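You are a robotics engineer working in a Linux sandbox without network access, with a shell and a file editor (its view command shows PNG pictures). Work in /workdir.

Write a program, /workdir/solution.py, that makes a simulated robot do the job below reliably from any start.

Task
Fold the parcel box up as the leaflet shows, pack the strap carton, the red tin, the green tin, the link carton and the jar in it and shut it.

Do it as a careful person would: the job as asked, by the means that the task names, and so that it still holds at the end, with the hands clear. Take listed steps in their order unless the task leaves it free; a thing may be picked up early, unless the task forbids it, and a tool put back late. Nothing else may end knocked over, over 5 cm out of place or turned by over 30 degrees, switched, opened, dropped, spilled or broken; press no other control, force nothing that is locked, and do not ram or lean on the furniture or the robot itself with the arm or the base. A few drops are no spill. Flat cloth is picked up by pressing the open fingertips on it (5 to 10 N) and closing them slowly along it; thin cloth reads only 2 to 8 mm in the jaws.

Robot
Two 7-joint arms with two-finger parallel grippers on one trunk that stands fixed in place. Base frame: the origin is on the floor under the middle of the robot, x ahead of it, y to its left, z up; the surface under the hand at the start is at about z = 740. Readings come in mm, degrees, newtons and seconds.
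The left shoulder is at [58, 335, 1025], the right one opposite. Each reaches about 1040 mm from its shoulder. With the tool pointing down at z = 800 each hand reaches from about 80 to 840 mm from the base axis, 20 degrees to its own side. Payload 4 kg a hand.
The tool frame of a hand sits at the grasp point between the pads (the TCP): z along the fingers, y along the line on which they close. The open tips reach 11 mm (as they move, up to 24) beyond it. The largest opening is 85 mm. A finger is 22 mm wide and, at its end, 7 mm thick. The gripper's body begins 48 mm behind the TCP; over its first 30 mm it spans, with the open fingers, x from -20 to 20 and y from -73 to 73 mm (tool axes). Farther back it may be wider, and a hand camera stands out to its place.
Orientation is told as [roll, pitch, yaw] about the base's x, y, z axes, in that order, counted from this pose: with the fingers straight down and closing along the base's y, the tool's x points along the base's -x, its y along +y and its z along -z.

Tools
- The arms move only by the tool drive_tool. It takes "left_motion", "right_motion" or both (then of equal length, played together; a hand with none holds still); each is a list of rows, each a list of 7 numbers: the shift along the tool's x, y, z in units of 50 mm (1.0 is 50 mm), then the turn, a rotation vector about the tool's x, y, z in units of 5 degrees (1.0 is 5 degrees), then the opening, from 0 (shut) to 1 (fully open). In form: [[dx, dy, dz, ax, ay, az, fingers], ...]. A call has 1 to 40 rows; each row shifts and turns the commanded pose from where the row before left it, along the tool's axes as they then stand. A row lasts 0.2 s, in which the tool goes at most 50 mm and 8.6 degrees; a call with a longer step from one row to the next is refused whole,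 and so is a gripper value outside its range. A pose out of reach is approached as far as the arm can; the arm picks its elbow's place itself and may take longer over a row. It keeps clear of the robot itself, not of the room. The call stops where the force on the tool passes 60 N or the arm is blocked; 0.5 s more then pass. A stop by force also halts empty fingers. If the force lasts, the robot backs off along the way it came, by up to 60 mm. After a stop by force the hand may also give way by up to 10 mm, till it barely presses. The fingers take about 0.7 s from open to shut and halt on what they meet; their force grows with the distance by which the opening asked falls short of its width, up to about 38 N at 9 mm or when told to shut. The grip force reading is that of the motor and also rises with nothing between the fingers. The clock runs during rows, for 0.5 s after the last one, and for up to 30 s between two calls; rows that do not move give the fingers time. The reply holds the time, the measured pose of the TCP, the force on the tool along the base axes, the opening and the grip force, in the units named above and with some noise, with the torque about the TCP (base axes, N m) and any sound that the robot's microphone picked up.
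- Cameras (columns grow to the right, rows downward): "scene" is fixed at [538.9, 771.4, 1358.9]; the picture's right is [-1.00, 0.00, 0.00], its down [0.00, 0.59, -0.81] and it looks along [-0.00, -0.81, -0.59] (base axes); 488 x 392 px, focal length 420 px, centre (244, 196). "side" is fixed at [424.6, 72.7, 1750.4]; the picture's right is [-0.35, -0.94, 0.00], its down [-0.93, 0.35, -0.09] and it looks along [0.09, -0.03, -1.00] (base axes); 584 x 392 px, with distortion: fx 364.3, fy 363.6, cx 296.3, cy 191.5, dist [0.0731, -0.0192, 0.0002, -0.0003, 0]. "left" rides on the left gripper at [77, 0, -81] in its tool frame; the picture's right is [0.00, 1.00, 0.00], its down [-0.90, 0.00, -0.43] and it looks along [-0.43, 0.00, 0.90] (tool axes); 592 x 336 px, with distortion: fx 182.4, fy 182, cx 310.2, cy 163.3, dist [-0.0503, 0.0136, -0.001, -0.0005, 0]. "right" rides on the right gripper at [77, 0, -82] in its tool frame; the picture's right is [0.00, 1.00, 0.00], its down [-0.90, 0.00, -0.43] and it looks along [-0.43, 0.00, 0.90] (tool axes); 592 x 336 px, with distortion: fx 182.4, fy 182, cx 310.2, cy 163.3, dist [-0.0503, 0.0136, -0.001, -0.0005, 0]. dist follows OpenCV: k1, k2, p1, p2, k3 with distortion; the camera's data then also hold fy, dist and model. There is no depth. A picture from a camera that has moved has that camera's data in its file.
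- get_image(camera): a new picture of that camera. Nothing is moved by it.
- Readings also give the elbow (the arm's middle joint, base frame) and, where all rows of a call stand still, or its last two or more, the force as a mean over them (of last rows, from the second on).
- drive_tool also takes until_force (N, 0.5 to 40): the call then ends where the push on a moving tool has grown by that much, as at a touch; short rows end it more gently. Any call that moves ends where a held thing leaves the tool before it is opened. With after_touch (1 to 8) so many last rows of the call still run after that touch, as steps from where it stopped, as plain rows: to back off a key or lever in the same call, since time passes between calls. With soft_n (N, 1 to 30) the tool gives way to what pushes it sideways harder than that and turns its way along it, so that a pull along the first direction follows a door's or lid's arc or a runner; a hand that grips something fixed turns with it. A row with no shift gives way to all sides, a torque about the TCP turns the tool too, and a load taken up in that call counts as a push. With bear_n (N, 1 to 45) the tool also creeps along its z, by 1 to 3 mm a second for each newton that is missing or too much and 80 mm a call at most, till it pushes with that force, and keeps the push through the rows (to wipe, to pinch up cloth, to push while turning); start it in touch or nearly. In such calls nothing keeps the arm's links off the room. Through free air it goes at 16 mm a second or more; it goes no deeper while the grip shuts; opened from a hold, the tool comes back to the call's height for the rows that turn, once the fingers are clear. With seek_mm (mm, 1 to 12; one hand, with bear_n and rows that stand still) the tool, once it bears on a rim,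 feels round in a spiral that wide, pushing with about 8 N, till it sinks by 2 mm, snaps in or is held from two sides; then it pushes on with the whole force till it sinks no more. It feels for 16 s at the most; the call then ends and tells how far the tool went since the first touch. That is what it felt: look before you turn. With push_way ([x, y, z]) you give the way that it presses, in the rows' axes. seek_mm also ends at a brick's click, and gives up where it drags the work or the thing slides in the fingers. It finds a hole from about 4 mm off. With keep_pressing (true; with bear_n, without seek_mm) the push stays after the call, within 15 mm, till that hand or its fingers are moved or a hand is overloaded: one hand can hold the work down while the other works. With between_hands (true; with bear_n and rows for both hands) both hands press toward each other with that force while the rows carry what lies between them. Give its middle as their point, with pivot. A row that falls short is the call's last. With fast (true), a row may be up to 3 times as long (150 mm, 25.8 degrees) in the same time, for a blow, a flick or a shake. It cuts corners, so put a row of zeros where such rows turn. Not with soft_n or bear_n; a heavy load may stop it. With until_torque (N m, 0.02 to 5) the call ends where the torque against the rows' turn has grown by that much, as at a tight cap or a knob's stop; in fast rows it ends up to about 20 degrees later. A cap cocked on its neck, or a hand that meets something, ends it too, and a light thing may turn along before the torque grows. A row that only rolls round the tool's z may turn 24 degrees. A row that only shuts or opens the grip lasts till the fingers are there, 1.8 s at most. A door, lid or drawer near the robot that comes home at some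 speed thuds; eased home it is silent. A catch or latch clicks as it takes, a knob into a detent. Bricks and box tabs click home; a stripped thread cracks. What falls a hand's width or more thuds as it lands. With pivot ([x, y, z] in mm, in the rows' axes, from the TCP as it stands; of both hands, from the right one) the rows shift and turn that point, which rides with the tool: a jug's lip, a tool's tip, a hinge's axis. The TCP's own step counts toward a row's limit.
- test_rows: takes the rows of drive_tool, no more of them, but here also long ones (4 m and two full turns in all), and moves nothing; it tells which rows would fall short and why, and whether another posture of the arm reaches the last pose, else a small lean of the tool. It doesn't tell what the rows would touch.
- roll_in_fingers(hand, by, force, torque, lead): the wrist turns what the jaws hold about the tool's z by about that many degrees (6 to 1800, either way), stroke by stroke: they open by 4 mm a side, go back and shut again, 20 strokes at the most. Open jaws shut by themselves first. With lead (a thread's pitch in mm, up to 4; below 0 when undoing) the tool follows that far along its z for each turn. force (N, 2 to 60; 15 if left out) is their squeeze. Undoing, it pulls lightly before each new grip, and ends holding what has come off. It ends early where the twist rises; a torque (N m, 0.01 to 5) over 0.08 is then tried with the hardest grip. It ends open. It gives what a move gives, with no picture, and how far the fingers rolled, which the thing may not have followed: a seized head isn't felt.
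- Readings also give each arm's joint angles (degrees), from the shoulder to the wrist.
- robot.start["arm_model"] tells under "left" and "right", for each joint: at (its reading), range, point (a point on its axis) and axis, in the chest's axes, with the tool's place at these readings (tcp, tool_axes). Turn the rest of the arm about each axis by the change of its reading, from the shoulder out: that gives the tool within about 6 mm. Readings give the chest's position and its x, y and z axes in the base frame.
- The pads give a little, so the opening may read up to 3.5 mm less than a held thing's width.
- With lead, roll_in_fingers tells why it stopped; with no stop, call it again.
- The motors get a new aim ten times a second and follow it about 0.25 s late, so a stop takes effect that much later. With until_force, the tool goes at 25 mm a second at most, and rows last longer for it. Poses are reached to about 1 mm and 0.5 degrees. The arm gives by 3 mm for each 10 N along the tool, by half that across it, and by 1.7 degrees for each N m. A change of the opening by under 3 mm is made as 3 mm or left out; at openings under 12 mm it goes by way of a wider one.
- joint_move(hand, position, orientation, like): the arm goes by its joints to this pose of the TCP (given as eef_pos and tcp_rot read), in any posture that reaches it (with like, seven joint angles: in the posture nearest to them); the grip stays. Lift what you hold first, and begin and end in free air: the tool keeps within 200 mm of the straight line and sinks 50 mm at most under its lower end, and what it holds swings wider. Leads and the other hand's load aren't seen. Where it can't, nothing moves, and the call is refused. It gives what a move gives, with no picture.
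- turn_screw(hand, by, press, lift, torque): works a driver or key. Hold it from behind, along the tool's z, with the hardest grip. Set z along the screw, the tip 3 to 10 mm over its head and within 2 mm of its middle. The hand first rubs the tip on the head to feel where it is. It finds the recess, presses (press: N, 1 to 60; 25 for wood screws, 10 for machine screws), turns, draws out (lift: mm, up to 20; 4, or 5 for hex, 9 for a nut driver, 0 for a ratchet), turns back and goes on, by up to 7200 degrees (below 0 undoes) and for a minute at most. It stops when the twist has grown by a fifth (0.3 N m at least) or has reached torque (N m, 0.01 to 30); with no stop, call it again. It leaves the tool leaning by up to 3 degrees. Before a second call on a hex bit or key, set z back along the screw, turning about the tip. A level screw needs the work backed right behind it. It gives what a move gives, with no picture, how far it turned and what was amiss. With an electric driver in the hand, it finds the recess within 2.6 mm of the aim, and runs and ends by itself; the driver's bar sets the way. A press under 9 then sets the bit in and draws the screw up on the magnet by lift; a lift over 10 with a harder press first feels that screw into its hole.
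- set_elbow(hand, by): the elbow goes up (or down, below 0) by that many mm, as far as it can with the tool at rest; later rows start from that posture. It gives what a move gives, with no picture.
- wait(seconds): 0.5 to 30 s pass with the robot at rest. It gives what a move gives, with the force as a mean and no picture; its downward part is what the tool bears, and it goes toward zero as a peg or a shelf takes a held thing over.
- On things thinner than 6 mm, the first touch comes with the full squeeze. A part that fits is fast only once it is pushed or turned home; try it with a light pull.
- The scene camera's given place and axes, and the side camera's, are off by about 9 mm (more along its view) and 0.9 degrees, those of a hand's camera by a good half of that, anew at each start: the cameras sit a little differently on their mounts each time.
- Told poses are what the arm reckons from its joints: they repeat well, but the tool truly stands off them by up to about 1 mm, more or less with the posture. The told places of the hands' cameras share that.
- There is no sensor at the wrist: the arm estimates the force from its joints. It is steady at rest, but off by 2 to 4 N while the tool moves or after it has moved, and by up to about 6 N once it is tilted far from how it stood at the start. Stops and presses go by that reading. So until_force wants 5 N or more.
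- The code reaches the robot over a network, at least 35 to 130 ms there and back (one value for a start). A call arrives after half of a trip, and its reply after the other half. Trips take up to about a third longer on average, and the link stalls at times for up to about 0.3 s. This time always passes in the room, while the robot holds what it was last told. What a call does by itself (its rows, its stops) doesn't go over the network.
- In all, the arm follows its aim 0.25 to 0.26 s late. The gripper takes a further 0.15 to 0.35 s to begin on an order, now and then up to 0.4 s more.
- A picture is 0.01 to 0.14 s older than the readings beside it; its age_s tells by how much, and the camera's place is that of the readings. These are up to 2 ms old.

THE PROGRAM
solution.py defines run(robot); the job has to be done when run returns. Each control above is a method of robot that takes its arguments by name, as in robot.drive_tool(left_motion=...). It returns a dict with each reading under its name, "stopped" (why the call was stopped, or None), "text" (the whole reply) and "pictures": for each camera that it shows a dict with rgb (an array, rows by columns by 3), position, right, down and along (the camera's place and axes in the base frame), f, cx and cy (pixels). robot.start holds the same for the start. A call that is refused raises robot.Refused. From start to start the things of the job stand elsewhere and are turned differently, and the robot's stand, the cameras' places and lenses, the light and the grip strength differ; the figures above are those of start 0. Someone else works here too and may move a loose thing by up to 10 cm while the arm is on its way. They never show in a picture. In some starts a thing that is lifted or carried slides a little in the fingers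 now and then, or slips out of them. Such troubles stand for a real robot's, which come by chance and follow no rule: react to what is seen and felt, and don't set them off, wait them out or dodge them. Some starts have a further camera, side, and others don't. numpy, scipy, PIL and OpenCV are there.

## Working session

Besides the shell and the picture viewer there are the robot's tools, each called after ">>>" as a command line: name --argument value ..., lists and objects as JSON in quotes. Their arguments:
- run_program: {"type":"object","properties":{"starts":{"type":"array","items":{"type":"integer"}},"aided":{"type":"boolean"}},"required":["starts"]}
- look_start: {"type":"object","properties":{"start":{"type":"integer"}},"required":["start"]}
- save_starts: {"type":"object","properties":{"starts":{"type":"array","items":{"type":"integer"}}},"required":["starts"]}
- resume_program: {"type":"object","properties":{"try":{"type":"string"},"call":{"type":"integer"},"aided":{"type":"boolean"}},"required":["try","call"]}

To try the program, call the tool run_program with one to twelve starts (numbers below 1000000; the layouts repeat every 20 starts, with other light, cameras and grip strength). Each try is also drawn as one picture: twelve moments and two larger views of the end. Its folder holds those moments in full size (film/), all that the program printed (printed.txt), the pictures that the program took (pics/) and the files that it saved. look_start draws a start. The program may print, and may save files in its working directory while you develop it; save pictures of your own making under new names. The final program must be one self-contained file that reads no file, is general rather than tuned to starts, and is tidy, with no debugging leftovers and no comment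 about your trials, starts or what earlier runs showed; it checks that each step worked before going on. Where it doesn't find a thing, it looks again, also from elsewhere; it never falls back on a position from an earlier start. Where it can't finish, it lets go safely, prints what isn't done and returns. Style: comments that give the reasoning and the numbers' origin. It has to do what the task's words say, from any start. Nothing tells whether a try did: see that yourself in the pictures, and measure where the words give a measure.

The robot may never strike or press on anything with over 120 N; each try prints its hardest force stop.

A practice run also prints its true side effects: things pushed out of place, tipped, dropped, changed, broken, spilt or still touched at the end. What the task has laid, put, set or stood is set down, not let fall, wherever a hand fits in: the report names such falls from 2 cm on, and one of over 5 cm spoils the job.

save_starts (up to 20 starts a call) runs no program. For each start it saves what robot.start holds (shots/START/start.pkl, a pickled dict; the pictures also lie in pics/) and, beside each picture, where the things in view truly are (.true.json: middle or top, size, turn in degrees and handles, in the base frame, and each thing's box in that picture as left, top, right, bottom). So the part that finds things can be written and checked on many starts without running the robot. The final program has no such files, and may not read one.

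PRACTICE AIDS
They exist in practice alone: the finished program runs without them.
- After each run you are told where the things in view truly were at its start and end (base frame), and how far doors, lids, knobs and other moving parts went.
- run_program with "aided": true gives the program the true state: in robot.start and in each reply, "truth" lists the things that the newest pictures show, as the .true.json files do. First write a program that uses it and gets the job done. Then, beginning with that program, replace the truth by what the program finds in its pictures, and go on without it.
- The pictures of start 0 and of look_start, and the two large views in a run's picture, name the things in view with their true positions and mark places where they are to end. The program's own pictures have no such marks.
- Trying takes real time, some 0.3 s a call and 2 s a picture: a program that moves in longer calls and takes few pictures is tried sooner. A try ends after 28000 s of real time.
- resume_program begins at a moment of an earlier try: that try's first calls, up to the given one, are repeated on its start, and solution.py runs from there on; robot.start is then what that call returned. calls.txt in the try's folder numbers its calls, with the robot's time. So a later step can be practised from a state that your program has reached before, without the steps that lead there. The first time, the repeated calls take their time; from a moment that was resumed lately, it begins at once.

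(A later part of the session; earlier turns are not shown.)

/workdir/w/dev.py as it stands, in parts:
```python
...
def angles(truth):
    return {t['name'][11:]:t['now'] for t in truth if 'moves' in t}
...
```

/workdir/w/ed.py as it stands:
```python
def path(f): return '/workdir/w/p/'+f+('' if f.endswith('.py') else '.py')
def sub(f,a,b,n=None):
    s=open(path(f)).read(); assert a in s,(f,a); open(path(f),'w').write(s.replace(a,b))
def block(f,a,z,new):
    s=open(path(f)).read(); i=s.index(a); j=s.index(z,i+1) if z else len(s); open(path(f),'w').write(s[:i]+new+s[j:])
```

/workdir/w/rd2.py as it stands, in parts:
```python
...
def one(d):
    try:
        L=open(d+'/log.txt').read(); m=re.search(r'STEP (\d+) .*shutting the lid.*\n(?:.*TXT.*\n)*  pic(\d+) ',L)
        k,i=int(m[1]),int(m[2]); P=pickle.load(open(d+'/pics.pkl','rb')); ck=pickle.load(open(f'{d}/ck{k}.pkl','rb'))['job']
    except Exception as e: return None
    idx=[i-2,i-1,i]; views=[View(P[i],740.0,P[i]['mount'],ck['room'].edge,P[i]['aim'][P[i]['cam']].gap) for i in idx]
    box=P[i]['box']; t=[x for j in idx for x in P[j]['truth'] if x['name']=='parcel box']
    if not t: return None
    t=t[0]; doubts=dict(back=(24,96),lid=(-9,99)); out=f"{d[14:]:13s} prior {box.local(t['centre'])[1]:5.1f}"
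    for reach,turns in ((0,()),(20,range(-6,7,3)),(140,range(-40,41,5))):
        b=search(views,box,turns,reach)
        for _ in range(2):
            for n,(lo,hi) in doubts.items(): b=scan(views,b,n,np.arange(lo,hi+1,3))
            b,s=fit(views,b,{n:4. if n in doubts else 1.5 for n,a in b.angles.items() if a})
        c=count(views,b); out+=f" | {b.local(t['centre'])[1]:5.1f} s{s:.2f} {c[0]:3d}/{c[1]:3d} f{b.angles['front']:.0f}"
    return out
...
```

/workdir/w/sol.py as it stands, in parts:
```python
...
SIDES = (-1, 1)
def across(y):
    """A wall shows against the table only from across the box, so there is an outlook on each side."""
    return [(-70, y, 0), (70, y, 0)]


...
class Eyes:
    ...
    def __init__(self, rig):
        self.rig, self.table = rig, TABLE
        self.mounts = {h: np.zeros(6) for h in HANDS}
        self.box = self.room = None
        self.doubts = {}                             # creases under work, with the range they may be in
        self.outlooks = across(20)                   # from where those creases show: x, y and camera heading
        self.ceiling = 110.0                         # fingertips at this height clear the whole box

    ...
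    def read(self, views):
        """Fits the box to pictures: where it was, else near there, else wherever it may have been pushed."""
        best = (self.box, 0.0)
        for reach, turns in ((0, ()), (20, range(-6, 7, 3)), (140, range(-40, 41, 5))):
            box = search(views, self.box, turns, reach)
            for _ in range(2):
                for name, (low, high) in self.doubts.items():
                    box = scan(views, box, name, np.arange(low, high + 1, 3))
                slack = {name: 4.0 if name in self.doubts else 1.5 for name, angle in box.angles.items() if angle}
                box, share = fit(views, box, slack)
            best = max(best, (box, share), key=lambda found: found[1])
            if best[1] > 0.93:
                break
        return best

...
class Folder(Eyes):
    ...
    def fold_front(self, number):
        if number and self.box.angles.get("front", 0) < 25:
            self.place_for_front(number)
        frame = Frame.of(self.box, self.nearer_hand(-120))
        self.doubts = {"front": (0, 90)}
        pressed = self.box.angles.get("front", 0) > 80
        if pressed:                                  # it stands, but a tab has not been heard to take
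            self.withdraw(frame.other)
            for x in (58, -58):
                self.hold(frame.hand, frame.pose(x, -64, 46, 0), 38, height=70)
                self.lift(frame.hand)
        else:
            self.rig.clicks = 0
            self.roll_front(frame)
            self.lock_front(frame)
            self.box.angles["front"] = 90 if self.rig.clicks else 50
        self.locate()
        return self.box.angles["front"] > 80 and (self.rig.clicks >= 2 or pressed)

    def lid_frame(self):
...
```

```bash
cd /workdir/w; sed -e "s/box=P\[i\]\['box'\]; /FX={'front':89.5,('side',1):89.5,('side',-1):89.5}; box=P[i]['box'].but(FX); /" -e "s/b.angles.items() if a})/b.angles.items() if a and n not in FX})/" rd2.py > rd3.py; python3 rd3.py 114 116 130 139
```

```text
114_start60   prior   0.5 |  -1.7 s1.00 684/  0 f90 |  -1.7 s1.00 676/  0 f90 |  -1.7 s1.00 675/  0 f90
114_start61   prior  -0.7 |   1.4 s1.00 763/  2 f90 |   1.4 s1.00 763/  2 f90 |   1.4 s1.00 763/  2 f90
114_start62   prior   0.7 |   0.3 s1.00 661/  0 f90 |   0.1 s0.94 762/ 47 f90 |   0.1 s0.94 763/ 47 f90
114_start63   prior  -1.1 |   0.2 s0.99 527/  4 f90 |   0.2 s0.99 527/  4 f90 |   0.2 s0.99 527/  4 f90
114_start64   prior  -0.3 |  -0.3 s0.96 632/ 28 f90 |  -0.3 s0.96 646/ 26 f90 | -28.3 s0.47 288/329 f90
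114_start65   prior  -0.4 |  -0.7 s1.00 661/  2 f90 |  -0.9 s0.93 754/ 58 f90 |  -9.5 s0.72 564/226 f90
114_start66   prior  -2.2 |   1.8 s1.00 643/  0 f90 |   1.8 s1.00 643/  0 f90 |   1.8 s1.00 643/  0 f90
114_start67   prior  -0.3 |   0.7 s1.00 504/  2 f90 |   0.7 s1.00 504/  2 f90 |   0.7 s1.00 504/  2 f90
116_start66   prior  -2.2 |   1.9 s1.00 642/  0 f90 |   1.9 s1.00 642/  0 f90 |   1.9 s1.00 642/  0 f90
130_start68   prior   0.1 |   0.6 s1.00 683/  1 f90 | -10.8 s0.73 578/206 f90 | -10.8 s0.74 579/206 f90
130_start69   prior   0.2 |   0.2 s1.00 666/  2 f90 |  -9.9 s0.70 560/247 f90 |  -0.0 s0.93 781/ 55 f90
130_start70   prior  -0.1 |   0.4 s0.85 559/ 95 f90 |   0.2 s0.92 707/ 68 f90 |  -7.4 s0.74 455/167 f90
130_start71   prior  -0.1 |  -1.2 s0.98 647/ 12 f90 |  -9.4 s0.80 481/128 f90 |  -1.3 s0.92 744/ 67 f90
130_start72   prior  -1.9 |  -0.6 s1.00 668/  0 f90 |  -0.5 s1.00 682/  1 f90 |  -0.5 s1.00 682/  1 f90
130_start73   prior  -1.0 |  -1.4 s0.93 634/ 49 f90 |  -4.8 s0.89 588/105 f90 |  -8.5 s0.82 471/117 f90
130_start74   prior  -0.8 |  -0.5 s0.96 641/ 29 f90 |  -9.9 s0.69 500/236 f90 |  -9.9 s0.70 504/224 f90
130_start75   prior   0.3 |   0.9 s1.00 680/  1 f90 | -10.5 s0.71 570/233 f90 | -10.5 s0.71 572/233 f90
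130_start76   prior   2.6 |   1.9 s0.99 674/  5 f90 |   1.7 s0.94 787/ 54 f90 |   1.7 s0.94 785/ 54 f90
130_start77   prior   0.5 |   0.7 s0.97 648/ 18 f90 |  -9.6 s0.69 491/218 f90 |   0.5 s0.94 762/ 48 f90
130_start78   prior  -1.0 |  -1.5 s1.00 662/  0 f90 |  -9.8 s0.75 533/181 f90 |  -1.6 s0.94 760/ 50 f90
130_start79   prior  -0.2 |   0.1 s1.00 675/  1 f90 |  -9.5 s0.72 593/229 f90 |  -9.5 s0.72 593/231 f90
139_start74   prior  -0.6 |  -0.8 s0.93 633/ 52 f90 |  -1.2 s0.92 761/ 65 f90 | -11.4 s0.68 488/235 f90
```

```bash
cd /workdir/w; python3 - <<'E'
from ed import *
sub('d_job','''        self.outlooks = across(20)                   # from where''','''        self.locked = {}                             # creases that the tabs hold, with their angle
        self.outlooks = across(20)                   # from where''')
sub('d_job','''                slack = {name: 4.0 if name in self.doubts else 1.5 for name, angle in box.angles.items() if angle}
''','''                slack = {name: 4.0 if name in self.doubts else 1.5
                         for name, angle in box.angles.items() if angle and name not in self.locked}
''')
sub('e_fold','''        return self.box.angles["front"] > 80 and (self.rig.clicks >= 2 or pressed)
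''','''        if self.box.angles["front"] > 80 and (self.rig.clicks >= 2 or pressed):
            # Left free in later fits, a leaning wall would pass for a shifted box.
            self.locked = dict.fromkeys(["front", *(("side", side) for side in SIDES)], 89.5)
            self.box.angles.update(self.locked)
        return bool(self.locked)
''')
E
./mk; awk 'length>120' sol.py; cat lq
```

```text
#!/bin/bash
# short logs of run N: only trouble, with the step it belongs to
for d in $(ls -d /workdir/runs/$1*); do echo "== $d"; python3 - $d <<'F'
import sys,re
step=None;last=''
for l in open(sys.argv[1]+'/log.txt').read().split('\n'):
    if l.startswith('STEP'): step=l; continue
    if 'held thing left the tool' in l and step and 'packing' not in step: continue
    if 'hardest press' in l and 'leant' not in l and 'stopped' not in l: continue
    if 'as far as the arm can: row 1' in l and 'stopped' not in l or 'changed by as much as was asked' in l or 'heard: click' in l: continue
    bad=any(k in l for k in('HITCH','RETRY','FAILED','TXT','END'))
    m=re.search(r'share ([\d.]+) box .* err \[\s*(\S+)\s+(\S+)\s*\] (\S+)',l)
    if m and 'packing' not in (step or '') and (float(m[1])<0.85 or max(abs(float(m[2])),abs(float(m[3])))>3 or abs(float(m[4]))>1.5): bad=True
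    m=re.search(r'inbox \S+ (\w+) off \[\s*(\S+)\s+(\S+)\s*\]',l)
    if m and (m[1]!='True' or max(abs(float(m[2])),abs(float(m[3])))>4): bad=True
    if bad:
        if step and 'END' not in l: print(step); step=None
        if 'RETRY' in l and last: print(last[:150])
        print(re.sub(r'File "/workdir/w/sol.py", ','',l)[:260]); last=''
    elif l.strip(): last=l
F
done
```

>>> run_program --starts '[80,81,82,83,84,85,86,87,88,89,90,91]' --aided true

```text
start 80: the program ran to its end; ended at 1278 s after 538 calls; force stops 0; side effects: none; picture: runs/140_start80/film.png
truly, at the start (base frame, mm): parcel box middle [448.0, 89.0, 741.0], turned -124.0 degrees; strap carton middle [559.0, 292.0, 749.0], turned -64.0 degrees; parcel box inside top [449.0, 88.0, 743.0], turned -124.0 degrees; red tin middle [723.0, 312.0, 752.0], turned -42.0 degrees; green tin middle [434.0, -157.0, 752.0], turned 77.0 degrees; link carton middle [637.0, -208.0, 749.0], turned -95.0 degrees; jar middle [735.0, -154.0, 754.0], turned 5.0 degrees; parcel box right lid wing middle [529.0, -110.0, 741.0], turned to 0.0 degrees (shut 90.0, open 0.0); parcel box right back ear middle [450.0, -68.0, 741.0], turned to 0.0 degrees (shut 90.0, open 0.0); parcel box left front ear middle [444.0, 247.0, 741.0], turned to -0.0 degrees (shut 90.0, open 0.0); parcel box lid middle [593.0, -11.0, 741.0], turned to -0.0 degrees (shut 90.0, open 0.0); dish middle [530.0, 475.0, 747.0], turned -90.0 degrees; parcel box left side middle [521.0, 194.0, 741.0], turned to 0.0 degrees (shut 90.0, open 0.0); parcel box lid flap middle [660.0, -57.0, 741.0], turned to 0.0 degrees (shut 90.0, open 0.0); parcel box back wall middle [523.0, 37.0, 741.0], turned to -0.0 degrees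 (shut 90.0, open 0.0); parcel box right side middle [376.0, -17.0, 741.0], turned to 0.0 degrees (shut 90.0, open 0.0)
truly, at the end (base frame, mm): parcel box middle [422.0, 23.0, 741.0], turned -89.0 degrees; strap carton middle [398.0, 61.0, 752.0], turned -88.0 degrees; parcel box inside top [424.0, 23.0, 743.0], turned -89.0 degrees; red tin middle [446.0, 73.0, 755.0], turned -40.0 degrees; green tin middle [447.0, -27.0, 755.0], turned 48.0 degrees; jar middle [456.0, 21.0, 757.0], turned 112.0 degrees; buckle strap middle [383.0, 513.0, 759.0], turned -90.0 degrees; tail strap middle [427.0, 511.0, 759.0], turned -90.0 degrees; strap rest middle [405.0, 510.0, 748.0], turned -90.0 degrees; dish middle [530.0, 475.0, 747.0], turned -90.0 degrees; sanding block middle [410.0, 640.0, 751.0], turned -10.0 degrees; deep steel case middle [522.0, 700.0, 768.0], turned -90.0 degrees; parcel box left side middle [419.0, 129.0, 763.0], turned to 89.9 degrees (shut 90.0, open 0.0); parcel box left lid wing middle [424.0, 124.0, 767.0], turned to 90.9 degrees (shut 90.0, open 0.0); parcel box left front ear middle [354.0, 100.0, 763.0], turned to 89.5 degrees (shut 90.0, open 0.0); parcel box left back ear middle [486.0, 106.0, 763.0], turned to 89.3 degrees (shut 90.0, open 0.0)
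truly, parts that move: parcel box right lid wing turns from 90 (shut) to 0 (open) degrees: 0 at the start, 0 to 157.1 on the way, 90.7 at the end; parcel box right back ear turns from 90 (shut) to 0 (open) degrees: 0 at the start, -28.8 to 143.5 on the way, 89.3 at the end; parcel box left front ear turns from 90 (shut) to 0 (open) degrees: -0 at the start, -27.5 to 142.8 on the way, 89.5 at the end; parcel box lid turns from 90 (shut) to 0 (open) degrees: -0 at the start, -0.4 to 94.4 on the way, 94.3 at the end; parcel box left side turns from 90 (shut) to 0 (open) degrees: 0 at the start, 0 to 145.9 on the way, 89.9 at the end; parcel box lid flap turns from 90 (shut) to 0 (open) degrees: 0 at the start, 0 to 119.6 on the way, 85.2 at the end; parcel box back wall turns from 90 (shut) to 0 (open) degrees: -0 at the start, -0.1 to 90.6 on the way, 87.1 at the end; parcel box right side turns from 90 (shut) to 0 (open) degrees: 0 at the start, 0 to 146.8 on the way, 89.6 at the end

start 81: the program ran to its end; ended at 1311 s after 539 calls; force stops 0; side effects: none; picture: runs/140_start81/film.png
truly, at the start (base frame, mm): parcel box middle [499.0, -126.0, 741.0], turned 68.0 degrees; strap carton middle [643.0, 75.0, 749.0], turned 33.0 degrees; parcel box inside top [497.0, -125.0, 743.0], turned 68.0 degrees; red tin middle [400.0, 125.0, 752.0], turned 15.0 degrees; green tin middle [313.0, -398.0, 752.0], turned -61.0 degrees; link carton middle [452.0, -329.0, 749.0], turned 171.0 degrees; jar middle [335.0, -295.0, 754.0], turned 106.0 degrees; parcel box right side middle [547.0, -7.0, 741.0], turned to 0.0 degrees (shut 90.0, open 0.0); parcel box right back ear middle [463.0, 27.0, 741.0], turned to 0.0 degrees (shut 90.0,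 open 0.0); parcel box right front ear middle [633.0, -42.0, 741.0], turned to -0.0 degrees (shut 90.0, open 0.0); parcel box left front ear middle [537.0, -279.0, 741.0], turned to -0.0 degrees (shut 90.0, open 0.0); parcel box right lid wing middle [377.0, 51.0, 741.0], turned to 0.0 degrees (shut 90.0, open 0.0); parcel box back wall middle [414.0, -92.0, 741.0], turned to -0.0 degrees (shut 90.0, open 0.0); parcel box front wall middle [583.0, -160.0, 741.0], turned to -0.0 degrees (shut 90.0, open 0.0); parcel box wall top middle [606.0, -169.0, 741.0], turned to -0.0 degrees (shut 90.0, open 0.0); parcel box inner wall middle [628.0, -178.0, 741.0], turned to 0.0 degrees (shut 90.0, open 0.0)
truly, at the end (base frame, mm): parcel box middle [571.0, -90.0, 741.0], turned 89.0 degrees; strap carton middle [594.0, -128.0, 752.0], turned -92.0 degrees; parcel box inside top [570.0, -90.0, 743.0], turned 89.0 degrees; red tin middle [547.0, -140.0, 755.0], turned 43.0 degrees; green tin middle [550.0, -38.0, 755.0], turned -47.0 degrees; link carton middle [604.0, -39.0, 752.0], turned 178.0 degrees; jar middle [538.0, -88.0, 757.0], turned -180.0 degrees; tail strap middle [377.0, 361.0, 759.0], turned -90.0 degrees; sanding block middle [360.0, 490.0, 751.0], turned -10.0 degrees; buckle strap middle [333.0, 363.0, 759.0], turned -90.0 degrees; strap rest middle [355.0, 360.0, 748.0], turned -90.0 degrees; deep steel case middle [472.0, 550.0, 768.0], turned -90.0 degrees; dish middle [480.0, 325.0, 747.0], turned -90.0 degrees; watch leaflet middle [654.0, 530.0, 873.0], turned -90.0 degrees; dial movement middle [408.0, 700.0, 760.0], turned -160.0 degrees; parcel box left back ear middle [504.0, -170.0, 763.0], turned to 89.3 degrees (shut 90.0, open 0.0)
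truly, parts that move: parcel box right side turns from 90 (shut) to 0 (open) degrees: 0 at the start, 0 to 145.5 on the way, 89.7 at the end; parcel box right back ear turns from 90 (shut) to 0 (open) degrees: 0 at the start, -26.4 to 141.9 on the way, 89.3 at the end; parcel box right front ear turns from 90 (shut) to 0 (open) degrees: -0 at the start, -26.4 to 144.7 on the way, 89.5 at the end; parcel box left front ear turns from 90 (shut) to 0 (open) degrees: -0 at the start, -31.1 to 144.6 on the way, 89.5 at the end; parcel box right lid wing turns from 90 (shut) to 0 (open) degrees: 0 at the start, 0 to 159.2 on the way, 92.5 at the end; parcel box back wall turns from 90 (shut) to 0 (open) degrees: -0 at the start, -0.2 to 90.6 on the way, 50.2 at the end; parcel box front wall turns from 90 (shut) to 0 (open) degrees: -0 at the start, -0.1 to 90.8 on the way, 89.3 at the end; parcel box wall top turns from 90 (shut) to 0 (open) degrees: -0 at the start, -0 to 98.6 on the way, 92.5 at the end

start 82: the program ran to its end; ended at 1312 s after 548 calls; force stops 0; side effects: none; picture: runs/140_start82/film.png
truly, at the start (base frame, mm): parcel box middle [509.0, 23.0, 741.0], turned -74.0 degrees; strap carton middle [637.0, 303.0, 749.0], turned -151.0 degrees; parcel box inside top [510.0, 24.0, 743.0], turned -74.0 degrees; red tin middle [532.0, 242.0, 752.0], turned -88.0 degrees; green tin middle [499.0, -276.0, 752.0], turned -107.0 degrees; link carton middle [689.0, -167.0, 749.0], turned 116.0 degrees; jar middle [600.0, -259.0, 754.0], turned 49.0 degrees; parcel box left side middle [473.0, 146.0, 741.0], turned to 0.0 degrees (shut 90.0, open 0.0); parcel box left back ear middle [559.0, 171.0, 741.0], turned to 0.0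 degrees (shut 90.0, open 0.0); parcel box left front ear middle [384.0, 120.0, 741.0], turned to -0.0 degrees (shut 90.0, open 0.0); parcel box left lid wing middle [647.0, 187.0, 741.0], turned to 0.0 degrees (shut 90.0, open 0.0); parcel box right front ear middle [456.0, -126.0, 741.0], turned to -0.0 degrees (shut 90.0, open 0.0); parcel box right side middle [545.0, -100.0, 741.0], turned to 0.0 degrees (shut 90.0, open 0.0); parcel box back wall middle [596.0, 49.0, 741.0], turned to -0.0 degrees (shut 90.0, open 0.0); dish middle [530.0, 475.0, 747.0], turned -90.0 degrees; parcel box right back ear middle [631.0, -74.0, 741.0], turned to 0.0 degrees (shut 90.0, open 0.0)
truly, at the end (base frame, mm): parcel box middle [419.0, 3.0, 741.0], turned -86.0 degrees; strap carton middle [392.0, 40.0, 752.0], turned 95.0 degrees; parcel box inside top [421.0, 3.0, 743.0], turned -86.0 degrees; red tin middle [439.0, 54.0, 755.0], turned -68.0 degrees; green tin middle [448.0, -44.0, 755.0], turned -117.0 degrees; link carton middle [393.0, -52.0, 752.0], turned -175.0 degrees; jar middle [452.0, 6.0, 757.0], turned 128.0 degrees; buckle strap middle [383.0, 513.0, 759.0], turned -90.0 degrees; tail strap middle [427.0, 511.0, 759.0], turned -90.0 degrees; strap rest middle [405.0, 510.0, 748.0], turned -90.0 degrees; dish middle [530.0, 475.0, 747.0], turned -90.0 degrees; sanding block middle [410.0, 640.0, 751.0], turned -10.0 degrees; deep steel case middle [522.0, 700.0, 768.0], turned -90.0 degrees; parcel box left side middle [411.0, 109.0, 763.0], turned to 89.6 degrees (shut 90.0, open 0.0); parcel box left lid wing middle [416.0, 105.0, 768.0], turned to 89.9 degrees (shut 90.0, open 0.0); parcel box right side middle [427.0, -104.0, 763.0], turned to 89.2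 degrees (shut 90.0, open 0.0)
truly, parts that move: parcel box left side turns from 90 (shut) to 0 (open) degrees: 0 at the start, 0 to 146.6 on the way, 89.6 at the end; parcel box left back ear turns from 90 (shut) to 0 (open) degrees: 0 at the start, -27.9 to 144.1 on the way, 89.3 at the end; parcel box left front ear turns from 90 (shut) to 0 (open) degrees: -0 at the start, -28 to 140.4 on the way, 89.5 at the end; parcel box left lid wing turns from 90 (shut) to 0 (open) degrees: 0 at the start, 0 to 154.8 on the way, 89.9 at the end; parcel box right front ear turns from 90 (shut) to 0 (open) degrees: -0 at the start, -27.9 to 143.9 on the way, 89.5 at the end; parcel box right side turns from 90 (shut) to 0 (open) degrees: 0 at the start, 0 to 146.4 on the way, 89.2 at the end; parcel box back wall turns from 90 (shut) to 0 (open) degrees: -0 at the start, -0.2 to 90.6 on the way, 87.1 at the end; parcel box right back ear turns from 90 (shut) to 0 (open) degrees: 0 at the start, -27.9 to 142 on the way, 89.3 at the end

start 83: the program ran to its end; ended at 1347 s after 554 calls; force stops 0; side effects: none; picture: runs/140_start83/film.png
truly, at the start (base frame, mm): parcel box middle [578.0, -27.0, 741.0], turned 100.0 degrees; strap carton middle [599.0, 208.0, 749.0], turned -149.0 degrees; parcel box inside top [576.0, -27.0, 743.0], turned 100.0 degrees; red tin middle [420.0, 139.0, 752.0], turned -112.0 degrees; green tin middle [562.0, -354.0, 752.0], turned 89.0 degrees; link carton middle [462.0, -320.0, 749.0], turned 40.0 degrees; jar middle [753.0, -165.0, 754.0], turned -96.0 degrees; parcel box right side middle [556.0, 99.0, 741.0], turned to 0.0 degrees (shut 90.0, open 0.0); parcel box right back ear middle [467.0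, 84.0, 741.0], turned to 0.0 degrees (shut 90.0, open 0.0); parcel box right front ear middle [648.0, 115.0, 741.0], turned to -0.0 degrees (shut 90.0, open 0.0); parcel box right lid wing middle [381.0, 60.0, 741.0], turned to 0.0 degrees (shut 90.0, open 0.0); parcel box back wall middle [488.0, -42.0, 741.0], turned to -0.0 degrees (shut 90.0, open 0.0); parcel box front wall middle [667.0, -12.0, 741.0], turned to -0.0 degrees (shut 90.0, open 0.0); parcel box wall top middle [692.0, -8.0, 741.0], turned to -0.0 degrees (shut 90.0, open 0.0); parcel box lid middle [404.0, -56.0, 741.0], turned to -0.0 degrees (shut 90.0, open 0.0); parcel box inner wall middle [716.0, -4.0, 741.0], turned to -0.0 degrees (shut 90.0, open 0.0)
truly, at the end (base frame, mm): parcel box middle [545.0, -6.0, 741.0], turned 91.0 degrees; strap carton middle [572.0, -47.0, 752.0], turned 91.0 degrees; parcel box inside top [544.0, -6.0, 743.0], turned 91.0 degrees; red tin middle [523.0, -57.0, 755.0], turned 174.0 degrees; green tin middle [520.0, 43.0, 755.0], turned 90.0 degrees; link carton middle [574.0, 46.0, 752.0], turned 1.0 degrees; jar middle [513.0, -8.0, 757.0], turned -20.0 degrees; buckle strap middle [433.0, 413.0, 759.0], turned -90.0 degrees; tail strap middle [477.0, 411.0, 759.0], turned -90.0 degrees; strap rest middle [455.0, 410.0, 748.0], turned -90.0 degrees; sanding block middle [460.0, 540.0, 751.0], turned -10.0 degrees; dish middle [580.0, 375.0, 747.0], turned -90.0 degrees; watch leaflet middle [753.0, 580.0, 873.0], turned -90.0 degrees; parcel box left back ear middle [480.0, -89.0, 763.0], turned to 89.3 degrees (shut 90.0, open 0.0); parcel box left side middle [546.0, -113.0, 763.0], turned to 89.7 degrees (shut 90.0, open 0.0); parcel box left lid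 wing middle [541.0, -108.0, 765.0], turned to 92.0 degrees (shut 90.0, open 0.0)
truly, parts that move: parcel box right side turns from 90 (shut) to 0 (open) degrees: 0 at the start, 0 to 146.6 on the way, 89.7 at the end; parcel box right back ear turns from 90 (shut) to 0 (open) degrees: 0 at the start, -27.9 to 142 on the way, 89.3 at the end; parcel box right front ear turns from 90 (shut) to 0 (open) degrees: -0 at the start, -27.9 to 142.6 on the way, 89.5 at the end; parcel box right lid wing turns from 90 (shut) to 0 (open) degrees: 0 at the start, 0 to 159.9 on the way, 93.3 at the end; parcel box back wall turns from 90 (shut) to 0 (open) degrees: -0 at the start, -0.9 to 90.6 on the way, 50.3 at the end; parcel box front wall turns from 90 (shut) to 0 (open) degrees: -0 at the start, -0.1 to 91.4 on the way, 89.3 at the end; parcel box wall top turns from 90 (shut) to 0 (open) degrees: -0 at the start, -0 to 98.6 on the way, 90.3 at the end; parcel box lid turns from 90 (shut) to 0 (open) degrees: -0 at the start, -0.6 to 95.6 on the way, 95.6 at the end

start 84: the program ran to its end; ended at 1309 s after 543 calls; force stops 0; side effects: none; picture: runs/140_start84/film.png
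truly, at the start (base frame, mm): parcel box middle [461.0, -7.0, 741.0], turned -124.0 degrees; strap carton middle [652.0, 202.0, 749.0], turned 143.0 degrees; parcel box inside top [462.0, -8.0, 743.0], turned -124.0 degrees; red tin middle [421.0, 213.0, 752.0], turned 105.0 degrees; green tin middle [431.0, -277.0, 752.0], turned -168.0 degrees; link carton middle [523.0, -330.0, 749.0], turned -83.0 degrees; jar middle [696.0, -241.0, 754.0], turned -1.0 degrees; parcel box left side middle [532.0, 99.0, 741.0], turned to 0.0 degrees (shut 90.0, open 0.0); parcel box left front ear middle [455.0, 151.0, 741.0], turned to -0.0 degrees (shut 90.0, open 0.0); parcel box left back ear middle [607.0, 49.0, 741.0], turned to 0.0 degrees (shut 90.0, open 0.0); parcel box front wall middle [385.0, 44.0, 741.0], turned to -0.0 degrees (shut 90.0, open 0.0); parcel box wall top middle [365.0, 58.0, 741.0], turned to -0.0 degrees (shut 90.0, open 0.0); parcel box inner wall middle [345.0, 71.0, 741.0], turned to -0.0 degrees (shut 90.0, open 0.0); parcel box back wall middle [536.0, -58.0, 741.0], turned to -0.0 degrees (shut 90.0, open 0.0); parcel box right lid wing middle [543.0, -205.0, 741.0], turned to 0.0 degrees (shut 90.0, open 0.0); parcel box right back ear middle [464.0, -163.0, 741.0], turned to 0.0 degrees (shut 90.0, open 0.0)
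truly, at the end (base frame, mm): parcel box middle [415.0, -15.0, 741.0], turned -90.0 degrees; strap carton middle [392.0, 26.0, 752.0], turned 90.0 degrees; parcel box inside top [417.0, -15.0, 743.0], turned -90.0 degrees; red tin middle [441.0, 35.0, 755.0], turned 120.0 degrees; green tin middle [440.0, -65.0, 755.0], turned 176.0 degrees; link carton middle [389.0, -66.0, 752.0], turned -1.0 degrees; jar middle [447.0, -14.0, 757.0], turned -46.0 degrees; buckle strap middle [383.0, 463.0, 759.0], turned -90.0 degrees; tail strap middle [427.0, 461.0, 759.0], turned -90.0 degrees; strap rest middle [405.0, 460.0, 748.0], turned -90.0 degrees; sanding block middle [410.0, 590.0, 751.0], turned -10.0 degrees; dish middle [530.0, 425.0, 747.0], turned -90.0 degrees; deep steel case middle [522.0, 650.0, 768.0], turned -90.0 degrees; parcel box right side middle [414.0, -121.0, 763.0], turned to 90.0 degrees (shut 90.0, open 0.0); parcel box right lid wing middle [419.0, -116.0, 766.0], turned to 93.3 degrees (shut 90.0, open 0.0); watch leaflet middle [703.0, 630.0, 873.0], turned -90.0 degrees
truly, parts that move: parcel box left side turns from 90 (shut) to 0 (open) degrees: 0 at the start, 0 to 146.4 on the way, 89.7 at the end; parcel box left front ear turns from 90 (shut) to 0 (open) degrees: -0 at the start, -27.9 to 142.9 on the way, 89.5 at the end; parcel box left back ear turns from 90 (shut) to 0 (open) degrees: 0 at the start, -27.9 to 141.7 on the way, 89.3 at the end; parcel box front wall turns from 90 (shut) to 0 (open) degrees: -0 at the start, -0.1 to 90.9 on the way, 89.3 at the end; parcel box wall top turns from 90 (shut) to 0 (open) degrees: -0 at the start, -0 to 99.1 on the way, 89.2 at the end; parcel box inner wall turns from 90 (shut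) to 0 (open) degrees: -0 at the start, -0 to 108.9 on the way, 89.8 at the end; parcel box back wall turns from 90 (shut) to 0 (open) degrees: -0 at the start, -0.1 to 90.6 on the way, 50.3 at the end; parcel box right lid wing turns from 90 (shut) to 0 (open) degrees: 0 at the start, 0 to 160.1 on the way, 93.3 at the end

start 85: the program ran to its end; ended at 1307 s after 548 calls; force stops 0; side effects: none; picture: runs/140_start85/film.png
truly, at the start (base frame, mm): parcel box middle [444.0, -42.0, 741.0], turned -102.0 degrees; strap carton middle [380.0, 196.0, 749.0], turned -115.0 degrees; parcel box inside top [446.0, -42.0, 743.0], turned -102.0 degrees; red tin middle [611.0, 256.0, 752.0], turned -151.0 degrees; green tin middle [448.0, -223.0, 752.0], turned 117.0 degrees; link carton middle [684.0, -258.0, 749.0], turned -71.0 degrees; jar middle [435.0, -393.0, 754.0], turned 143.0 degrees; parcel box left back ear middle [559.0, 64.0, 741.0], turned to 0.0 degrees (shut 90.0, open 0.0); parcel box left side middle [471.0, 83.0, 741.0], turned to 0.0 degrees (shut 90.0, open 0.0); parcel box right back ear middle [506.0, -186.0, 741.0], turned to 0.0 degrees (shut 90.0, open 0.0); parcel box left lid wing middle [644.0, 36.0, 741.0], turned to 0.0 degrees (shut 90.0, open 0.0); parcel box right lid wing middle [595.0, -195.0, 741.0], turned to 0.0 degrees (shut 90.0, open 0.0); parcel box right side middle [417.0, -167.0, 741.0], turned to 0.0 degrees (shut 90.0, open 0.0); parcel box back wall middle [533.0, -61.0, 741.0], turned to -0.0 degrees (shut 90.0, open 0.0); parcel box left front ear middle [380.0, 102.0, 741.0], turned to -0.0 degrees (shut 90.0, open 0.0); parcel box lid middle [617.0, -79.0, 741.0], turned to -0.0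 degrees (shut 90.0, open 0.0)
truly, at the end (base frame, mm): parcel box middle [414.0, -4.0, 741.0], turned -90.0 degrees; strap carton middle [392.0, 37.0, 752.0], turned 90.0 degrees; parcel box inside top [416.0, -4.0, 743.0], turned -90.0 degrees; red tin middle [440.0, 46.0, 755.0], turned -136.0 degrees; green tin middle [441.0, -53.0, 755.0], turned 102.0 degrees; link carton middle [386.0, -56.0, 752.0], turned 0.0 degrees; jar middle [446.0, -4.0, 757.0], turned -113.0 degrees; buckle strap middle [383.0, 463.0, 759.0], turned -90.0 degrees; tail strap middle [427.0, 461.0, 759.0], turned -90.0 degrees; strap rest middle [405.0, 460.0, 748.0], turned -90.0 degrees; sanding block middle [410.0, 590.0, 751.0], turned -10.0 degrees; dish middle [530.0, 425.0, 747.0], turned -90.0 degrees; parcel box right side middle [414.0, -110.0, 763.0], turned to 90.1 degrees (shut 90.0, open 0.0); watch leaflet middle [703.0, 630.0, 873.0], turned -90.0 degrees; parcel box right lid wing middle [419.0, -105.0, 766.0], turned to 93.6 degrees (shut 90.0, open 0.0); parcel box left side middle [414.0, 103.0, 763.0], turned to 89.6 degrees (shut 90.0, open 0.0)
truly, parts that move: parcel box left back ear turns from 90 (shut) to 0 (open) degrees: 0 at the start, -32.7 to 145.9 on the way, 89.3 at the end; parcel box left side turns from 90 (shut) to 0 (open) degrees: 0 at the start, 0 to 147.7 on the way, 89.6 at the end; parcel box right back ear turns from 90 (shut) to 0 (open) degrees: 0 at the start, -51.6 to 146.1 on the way, 89.4 at the end; parcel box left lid wing turns from 90 (shut) to 0 (open) degrees: 0 at the start, 0 to 158.2 on the way, 92 at the end; parcel box right lid wing turns from 90 (shut) to 0 (open) degrees: 0 at the start, 0 to 160.5 on the way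, 93.6 at the end; parcel box right side turns from 90 (shut) to 0 (open) degrees: 0 at the start, 0 to 152.6 on the way, 90.1 at the end; parcel box back wall turns from 90 (shut) to 0 (open) degrees: -0 at the start, -0 to 90.6 on the way, 50.4 at the end; parcel box left front ear turns from 90 (shut) to 0 (open) degrees: -0 at the start, -32.8 to 140.4 on the way, 89.5 at the end

start 86: the program ran to its end; ended at 1329 s after 553 calls; force stops 0; side effects: none; picture: runs/140_start86/film.png
truly, at the start (base frame, mm): parcel box middle [563.0, 31.0, 741.0], turned 79.0 degrees; strap carton middle [450.0, 246.0, 749.0], turned 0.0 degrees; parcel box inside top [561.0, 31.0, 743.0], turned 79.0 degrees; red tin middle [409.0, 323.0, 752.0], turned -65.0 degrees; green tin middle [378.0, -143.0, 752.0], turned -48.0 degrees; link carton middle [483.0, -293.0, 749.0], turned -151.0 degrees; jar middle [547.0, -228.0, 754.0], turned 143.0 degrees; parcel box right back ear middle [499.0, 174.0, 741.0], turned to 0.0 degrees (shut 90.0, open 0.0); parcel box right lid wing middle [410.0, 181.0, 741.0], turned to 0.0 degrees (shut 90.0, open 0.0); parcel box right side middle [587.0, 157.0, 741.0], turned to 0.0 degrees (shut 90.0, open 0.0); parcel box back wall middle [474.0, 48.0, 741.0], turned to -0.0 degrees (shut 90.0, open 0.0); parcel box lid middle [390.0, 65.0, 741.0], turned to -0.0 degrees (shut 90.0, open 0.0); parcel box right front ear middle [678.0, 139.0, 741.0], turned to -0.0 degrees (shut 90.0, open 0.0); parcel box lid flap middle [310.0, 80.0, 741.0], turned to 0.0 degrees (shut 90.0, open 0.0); parcel box front wall middle [652.0, 14.0, 741.0], turned to -0.0 degrees (shut 90.0, open 0.0); parcel box left back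 ear middle [450.0, -77.0, 741.0], turned to 0.0 degrees (shut 90.0, open 0.0)
truly, at the end (base frame, mm): parcel box middle [541.0, 14.0, 741.0], turned 90.0 degrees; strap carton middle [567.0, -27.0, 752.0], turned -90.0 degrees; parcel box inside top [539.0, 14.0, 743.0], turned 90.0 degrees; red tin middle [518.0, -37.0, 755.0], turned -65.0 degrees; green tin middle [517.0, 65.0, 755.0], turned 27.0 degrees; link carton middle [571.0, 67.0, 752.0], turned -180.0 degrees; jar middle [509.0, 15.0, 757.0], turned -142.0 degrees; buckle strap middle [383.0, 513.0, 759.0], turned -90.0 degrees; tail strap middle [427.0, 511.0, 759.0], turned -90.0 degrees; strap rest middle [405.0, 510.0, 748.0], turned -90.0 degrees; dish middle [530.0, 475.0, 747.0], turned -90.0 degrees; sanding block middle [410.0, 640.0, 751.0], turned -10.0 degrees; deep steel case middle [522.0, 700.0, 768.0], turned -90.0 degrees; parcel box right side middle [540.0, 121.0, 763.0], turned to 89.7 degrees (shut 90.0, open 0.0); parcel box right back ear middle [474.0, 96.0, 763.0], turned to 89.3 degrees (shut 90.0, open 0.0); parcel box right lid wing middle [535.0, 115.0, 765.0], turned to 92.9 degrees (shut 90.0, open 0.0)
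truly, parts that move: parcel box right back ear turns from 90 (shut) to 0 (open) degrees: 0 at the start, -27.9 to 140.6 on the way, 89.3 at the end; parcel box right lid wing turns from 90 (shut) to 0 (open) degrees: 0 at the start, 0 to 160.1 on the way, 92.9 at the end; parcel box right side turns from 90 (shut) to 0 (open) degrees: 0 at the start, 0 to 146.5 on the way, 89.7 at the end; parcel box back wall turns from 90 (shut) to 0 (open) degrees: -0 at the start, -0.8 to 90.6 on the way, 87.3 at the end; parcel box lid turns from 90 (shut) to 0 (open) degrees: -0 at the start, -0.6 to 95.6 on the way, 95.6 at the end; parcel box right front ear turns from 90 (shut) to 0 (open) degrees: -0 at the start, -27.9 to 142.7 on the way, 89.5 at the end; parcel box lid flap turns from 90 (shut) to 0 (open) degrees: 0 at the start, 0 to 111 on the way, 83.8 at the end; parcel box front wall turns from 90 (shut) to 0 (open) degrees: -0 at the start, -0.1 to 90.9 on the way, 89.3 at the end

start 87: the program ran to its end; ended at 1359 s after 559 calls; force stops 0; side effects: none; picture: runs/140_start87/film.png
truly, at the start (base frame, mm): parcel box middle [565.0, -55.0, 741.0], turned 83.0 degrees; strap carton middle [575.0, 240.0, 749.0], turned 97.0 degrees; parcel box inside top [564.0, -55.0, 743.0], turned 83.0 degrees; red tin middle [447.0, 220.0, 752.0], turned -68.0 degrees; green tin middle [468.0, -247.0, 752.0], turned 31.0 degrees; link carton middle [745.0, -194.0, 749.0], turned 52.0 degrees; jar middle [549.0, -268.0, 754.0], turned -35.0 degrees; parcel box left back ear middle [460.0, -171.0, 741.0], turned to 0.0 degrees (shut 90.0, open 0.0); parcel box left side middle [549.0, -182.0, 741.0], turned to 0.0 degrees (shut 90.0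, open 0.0); parcel box left lid wing middle [373.0, -150.0, 741.0], turned to 0.0 degrees (shut 90.0, open 0.0); parcel box right lid wing middle [403.0, 85.0, 741.0], turned to 0.0 degrees (shut 90.0, open 0.0); parcel box right back ear middle [492.0, 83.0, 741.0], turned to 0.0 degrees (shut 90.0, open 0.0); parcel box left front ear middle [641.0, -194.0, 741.0], turned to -0.0 degrees (shut 90.0, open 0.0); parcel box right side middle [582.0, 72.0, 741.0], turned to 0.0 degrees (shut 90.0, open 0.0); parcel box back wall middle [475.0, -44.0, 741.0], turned to -0.0 degrees (shut 90.0, open 0.0); parcel box lid middle [391.0, -33.0, 741.0], turned to -0.0 degrees (shut 90.0, open 0.0)
truly, at the end (base frame, mm): parcel box middle [537.0, 3.0, 741.0], turned 92.0 degrees; strap carton middle [562.0, -36.0, 752.0], turned 92.0 degrees; parcel box inside top [535.0, 3.0, 743.0], turned 92.0 degrees; red tin middle [514.0, -48.0, 755.0], turned -50.0 degrees; green tin middle [511.0, 52.0, 755.0], turned 19.0 degrees; link carton middle [562.0, 56.0, 752.0], turned 3.0 degrees; jar middle [503.0, 3.0, 757.0], turned 42.0 degrees; buckle strap middle [433.0, 463.0, 759.0], turned -90.0 degrees; tail strap middle [477.0, 461.0, 759.0], turned -90.0 degrees; strap rest middle [455.0, 460.0, 748.0], turned -90.0 degrees; sanding block middle [460.0, 590.0, 751.0], turned -10.0 degrees; dish middle [580.0, 425.0, 747.0], turned -90.0 degrees; deep steel case middle [572.0, 650.0, 768.0], turned -90.0 degrees; parcel box right side middle [532.0, 110.0, 763.0], turned to 89.7 degrees (shut 90.0, open 0.0); parcel box right lid wing middle [527.0, 104.0, 765.0], turned to 93.3 degrees (shut 90.0, open 0.0); parcel box left back ear middle [474.0, -82.0, 763.0], turned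 to 89.3 degrees (shut 90.0, open 0.0)
truly, parts that move: parcel box left back ear turns from 90 (shut) to 0 (open) degrees: 0 at the start, -27.9 to 139.6 on the way, 89.3 at the end; parcel box left side turns from 90 (shut) to 0 (open) degrees: 0 at the start, 0 to 146.4 on the way, 89.7 at the end; parcel box left lid wing turns from 90 (shut) to 0 (open) degrees: 0 at the start, 0 to 157.1 on the way, 91.5 at the end; parcel box right lid wing turns from 90 (shut) to 0 (open) degrees: 0 at the start, 0 to 160.2 on the way, 93.3 at the end; parcel box right back ear turns from 90 (shut) to 0 (open) degrees: 0 at the start, -27.9 to 139.5 on the way, 89.3 at the end; parcel box left front ear turns from 90 (shut) to 0 (open) degrees: -0 at the start, -27.9 to 142.5 on the way, 89.5 at the end; parcel box right side turns from 90 (shut) to 0 (open) degrees: 0 at the start, 0 to 146.4 on the way, 89.7 at the end; parcel box back wall turns from 90 (shut) to 0 (open) degrees: -0 at the start, -1.4 to 90.6 on the way, 87.3 at the end

start 88: the program crashed; ended at 0 s after 0 calls; force stops 0; side effects: none; picture: runs/140_start88/film.png
truly, at the start (base frame, mm): parcel box middle [423.0, -93.0, 741.0], turned -55.0 degrees; strap carton middle [392.0, 163.0, 749.0], turned 155.0 degrees; parcel box inside top [424.0, -92.0, 743.0], turned -55.0 degrees; red tin middle [272.0, 211.0, 752.0], turned -159.0 degrees; green tin middle [402.0, -343.0, 752.0], turned -135.0 degrees; link carton middle [627.0, -255.0, 749.0], turned -65.0 degrees; jar middle [266.0, -309.0, 754.0], turned 168.0 degrees; parcel box left side middle [349.0, 12.0, 741.0], turned to 0.0 degrees (shut 90.0, open 0.0); parcel box left back ear middle [423.0, 64.0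, 741.0], turned to 0.0 degrees (shut 90.0, open 0.0); parcel box right front ear middle [420.0, -251.0, 741.0], turned to -0.0 degrees (shut 90.0, open 0.0); parcel box left front ear middle [273.0, -41.0, 741.0], turned to -0.0 degrees (shut 90.0, open 0.0); parcel box right side middle [496.0, -198.0, 741.0], turned to 0.0 degrees (shut 90.0, open 0.0); parcel box back wall middle [497.0, -40.0, 741.0], turned to -0.0 degrees (shut 90.0, open 0.0); parcel box left lid wing middle [502.0, 107.0, 741.0], turned to 0.0 degrees (shut 90.0, open 0.0); parcel box front wall middle [349.0, -145.0, 741.0], turned to -0.0 degrees (shut 90.0, open 0.0); parcel box wall top middle [328.0, -159.0, 741.0], turned to -0.0 degrees (shut 90.0, open 0.0)
truly, at the end (base frame, mm): parcel box middle [423.0, -93.0, 741.0], turned -55.0 degrees; strap carton middle [392.0, 163.0, 749.0], turned 155.0 degrees; parcel box inside top [424.0, -92.0, 743.0], turned -55.0 degrees; red tin middle [272.0, 211.0, 752.0], turned -159.0 degrees; green tin middle [402.0, -343.0, 752.0], turned -135.0 degrees; link carton middle [627.0, -255.0, 749.0], turned -65.0 degrees; jar middle [266.0, -309.0, 754.0], turned 168.0 degrees; parcel box left side middle [349.0, 12.0, 741.0], turned to 0.0 degrees (shut 90.0, open 0.0); parcel box left back ear middle [423.0, 64.0, 741.0], turned to 0.0 degrees (shut 90.0, open 0.0); parcel box right front ear middle [420.0, -251.0, 741.0], turned to -0.0 degrees (shut 90.0, open 0.0); parcel box left front ear middle [273.0, -41.0, 741.0], turned to -0.0 degrees (shut 90.0, open 0.0); parcel box right side middle [496.0, -198.0, 741.0], turned to 0.0 degrees (shut 90.0, open 0.0); parcel box back wall middle [497.0, -40.0, 741.0], turned to -0.0 degrees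 (shut 90.0, open 0.0); parcel box left lid wing middle [502.0, 107.0, 741.0], turned to 0.0 degrees (shut 90.0, open 0.0); parcel box front wall middle [349.0, -145.0, 741.0], turned to -0.0 degrees (shut 90.0, open 0.0); parcel box wall top middle [328.0, -159.0, 741.0], turned to -0.0 degrees (shut 90.0, open 0.0)
truly, parts that move: parcel box left side turns from 90 (shut) to 0 (open) degrees: 0 at the start, 0 to 0 on the way, 0 at the end; parcel box left back ear turns from 90 (shut) to 0 (open) degrees: 0 at the start, 0 to 0 on the way, 0 at the end; parcel box right front ear turns from 90 (shut) to 0 (open) degrees: -0 at the start, -0 to -0 on the way, -0 at the end; parcel box left front ear turns from 90 (shut) to 0 (open) degrees: -0 at the start, -0 to -0 on the way, -0 at the end; parcel box right side turns from 90 (shut) to 0 (open) degrees: 0 at the start, 0 to 0 on the way, 0 at the end; parcel box back wall turns from 90 (shut) to 0 (open) degrees: -0 at the start, -0 to -0 on the way, -0 at the end; parcel box left lid wing turns from 90 (shut) to 0 (open) degrees: 0 at the start, 0 to 0 on the way, 0 at the end; parcel box front wall turns from 90 (shut) to 0 (open) degrees: -0 at the start, -0 to -0 on the way, -0 at the end
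Traceback (most recent call last):
  File "solution.py", line 7, in run
    guard(j,lambda:(j.survey(),j.fold(),j.pack()))
    ~~~~~^^^^^^^^^^^^^^^^^^^^^^^^^^^^^^^^^^^^^^^^^
  File "/workdir/w/dv.py", line 82, in guard
    try: f()
         ~^^
  File "solution.py", line 7, in <lambda>
    guard(j,lambda:(j.survey(),j.fold(),j.pack()))
                    ~~~~~~~~^^
  File "/workdir/w/sol.py", line 892, in survey
    views = [View(picture, TABLE) for picture in self.rig.last["pictures"].values()]
             ~~~~^^^^^^^^^^^^^^^^
  File "/workdir/w/sol.py", line 215, in __init__
    bluest = np.percentile(warmth[lit], 2)
IndexError: index -1 is out of bounds for axis 0 with size 0

start 89: the program ran to its end; ended at 1277 s after 539 calls; force stops 0; side effects: none; picture: runs/140_start89/film.png
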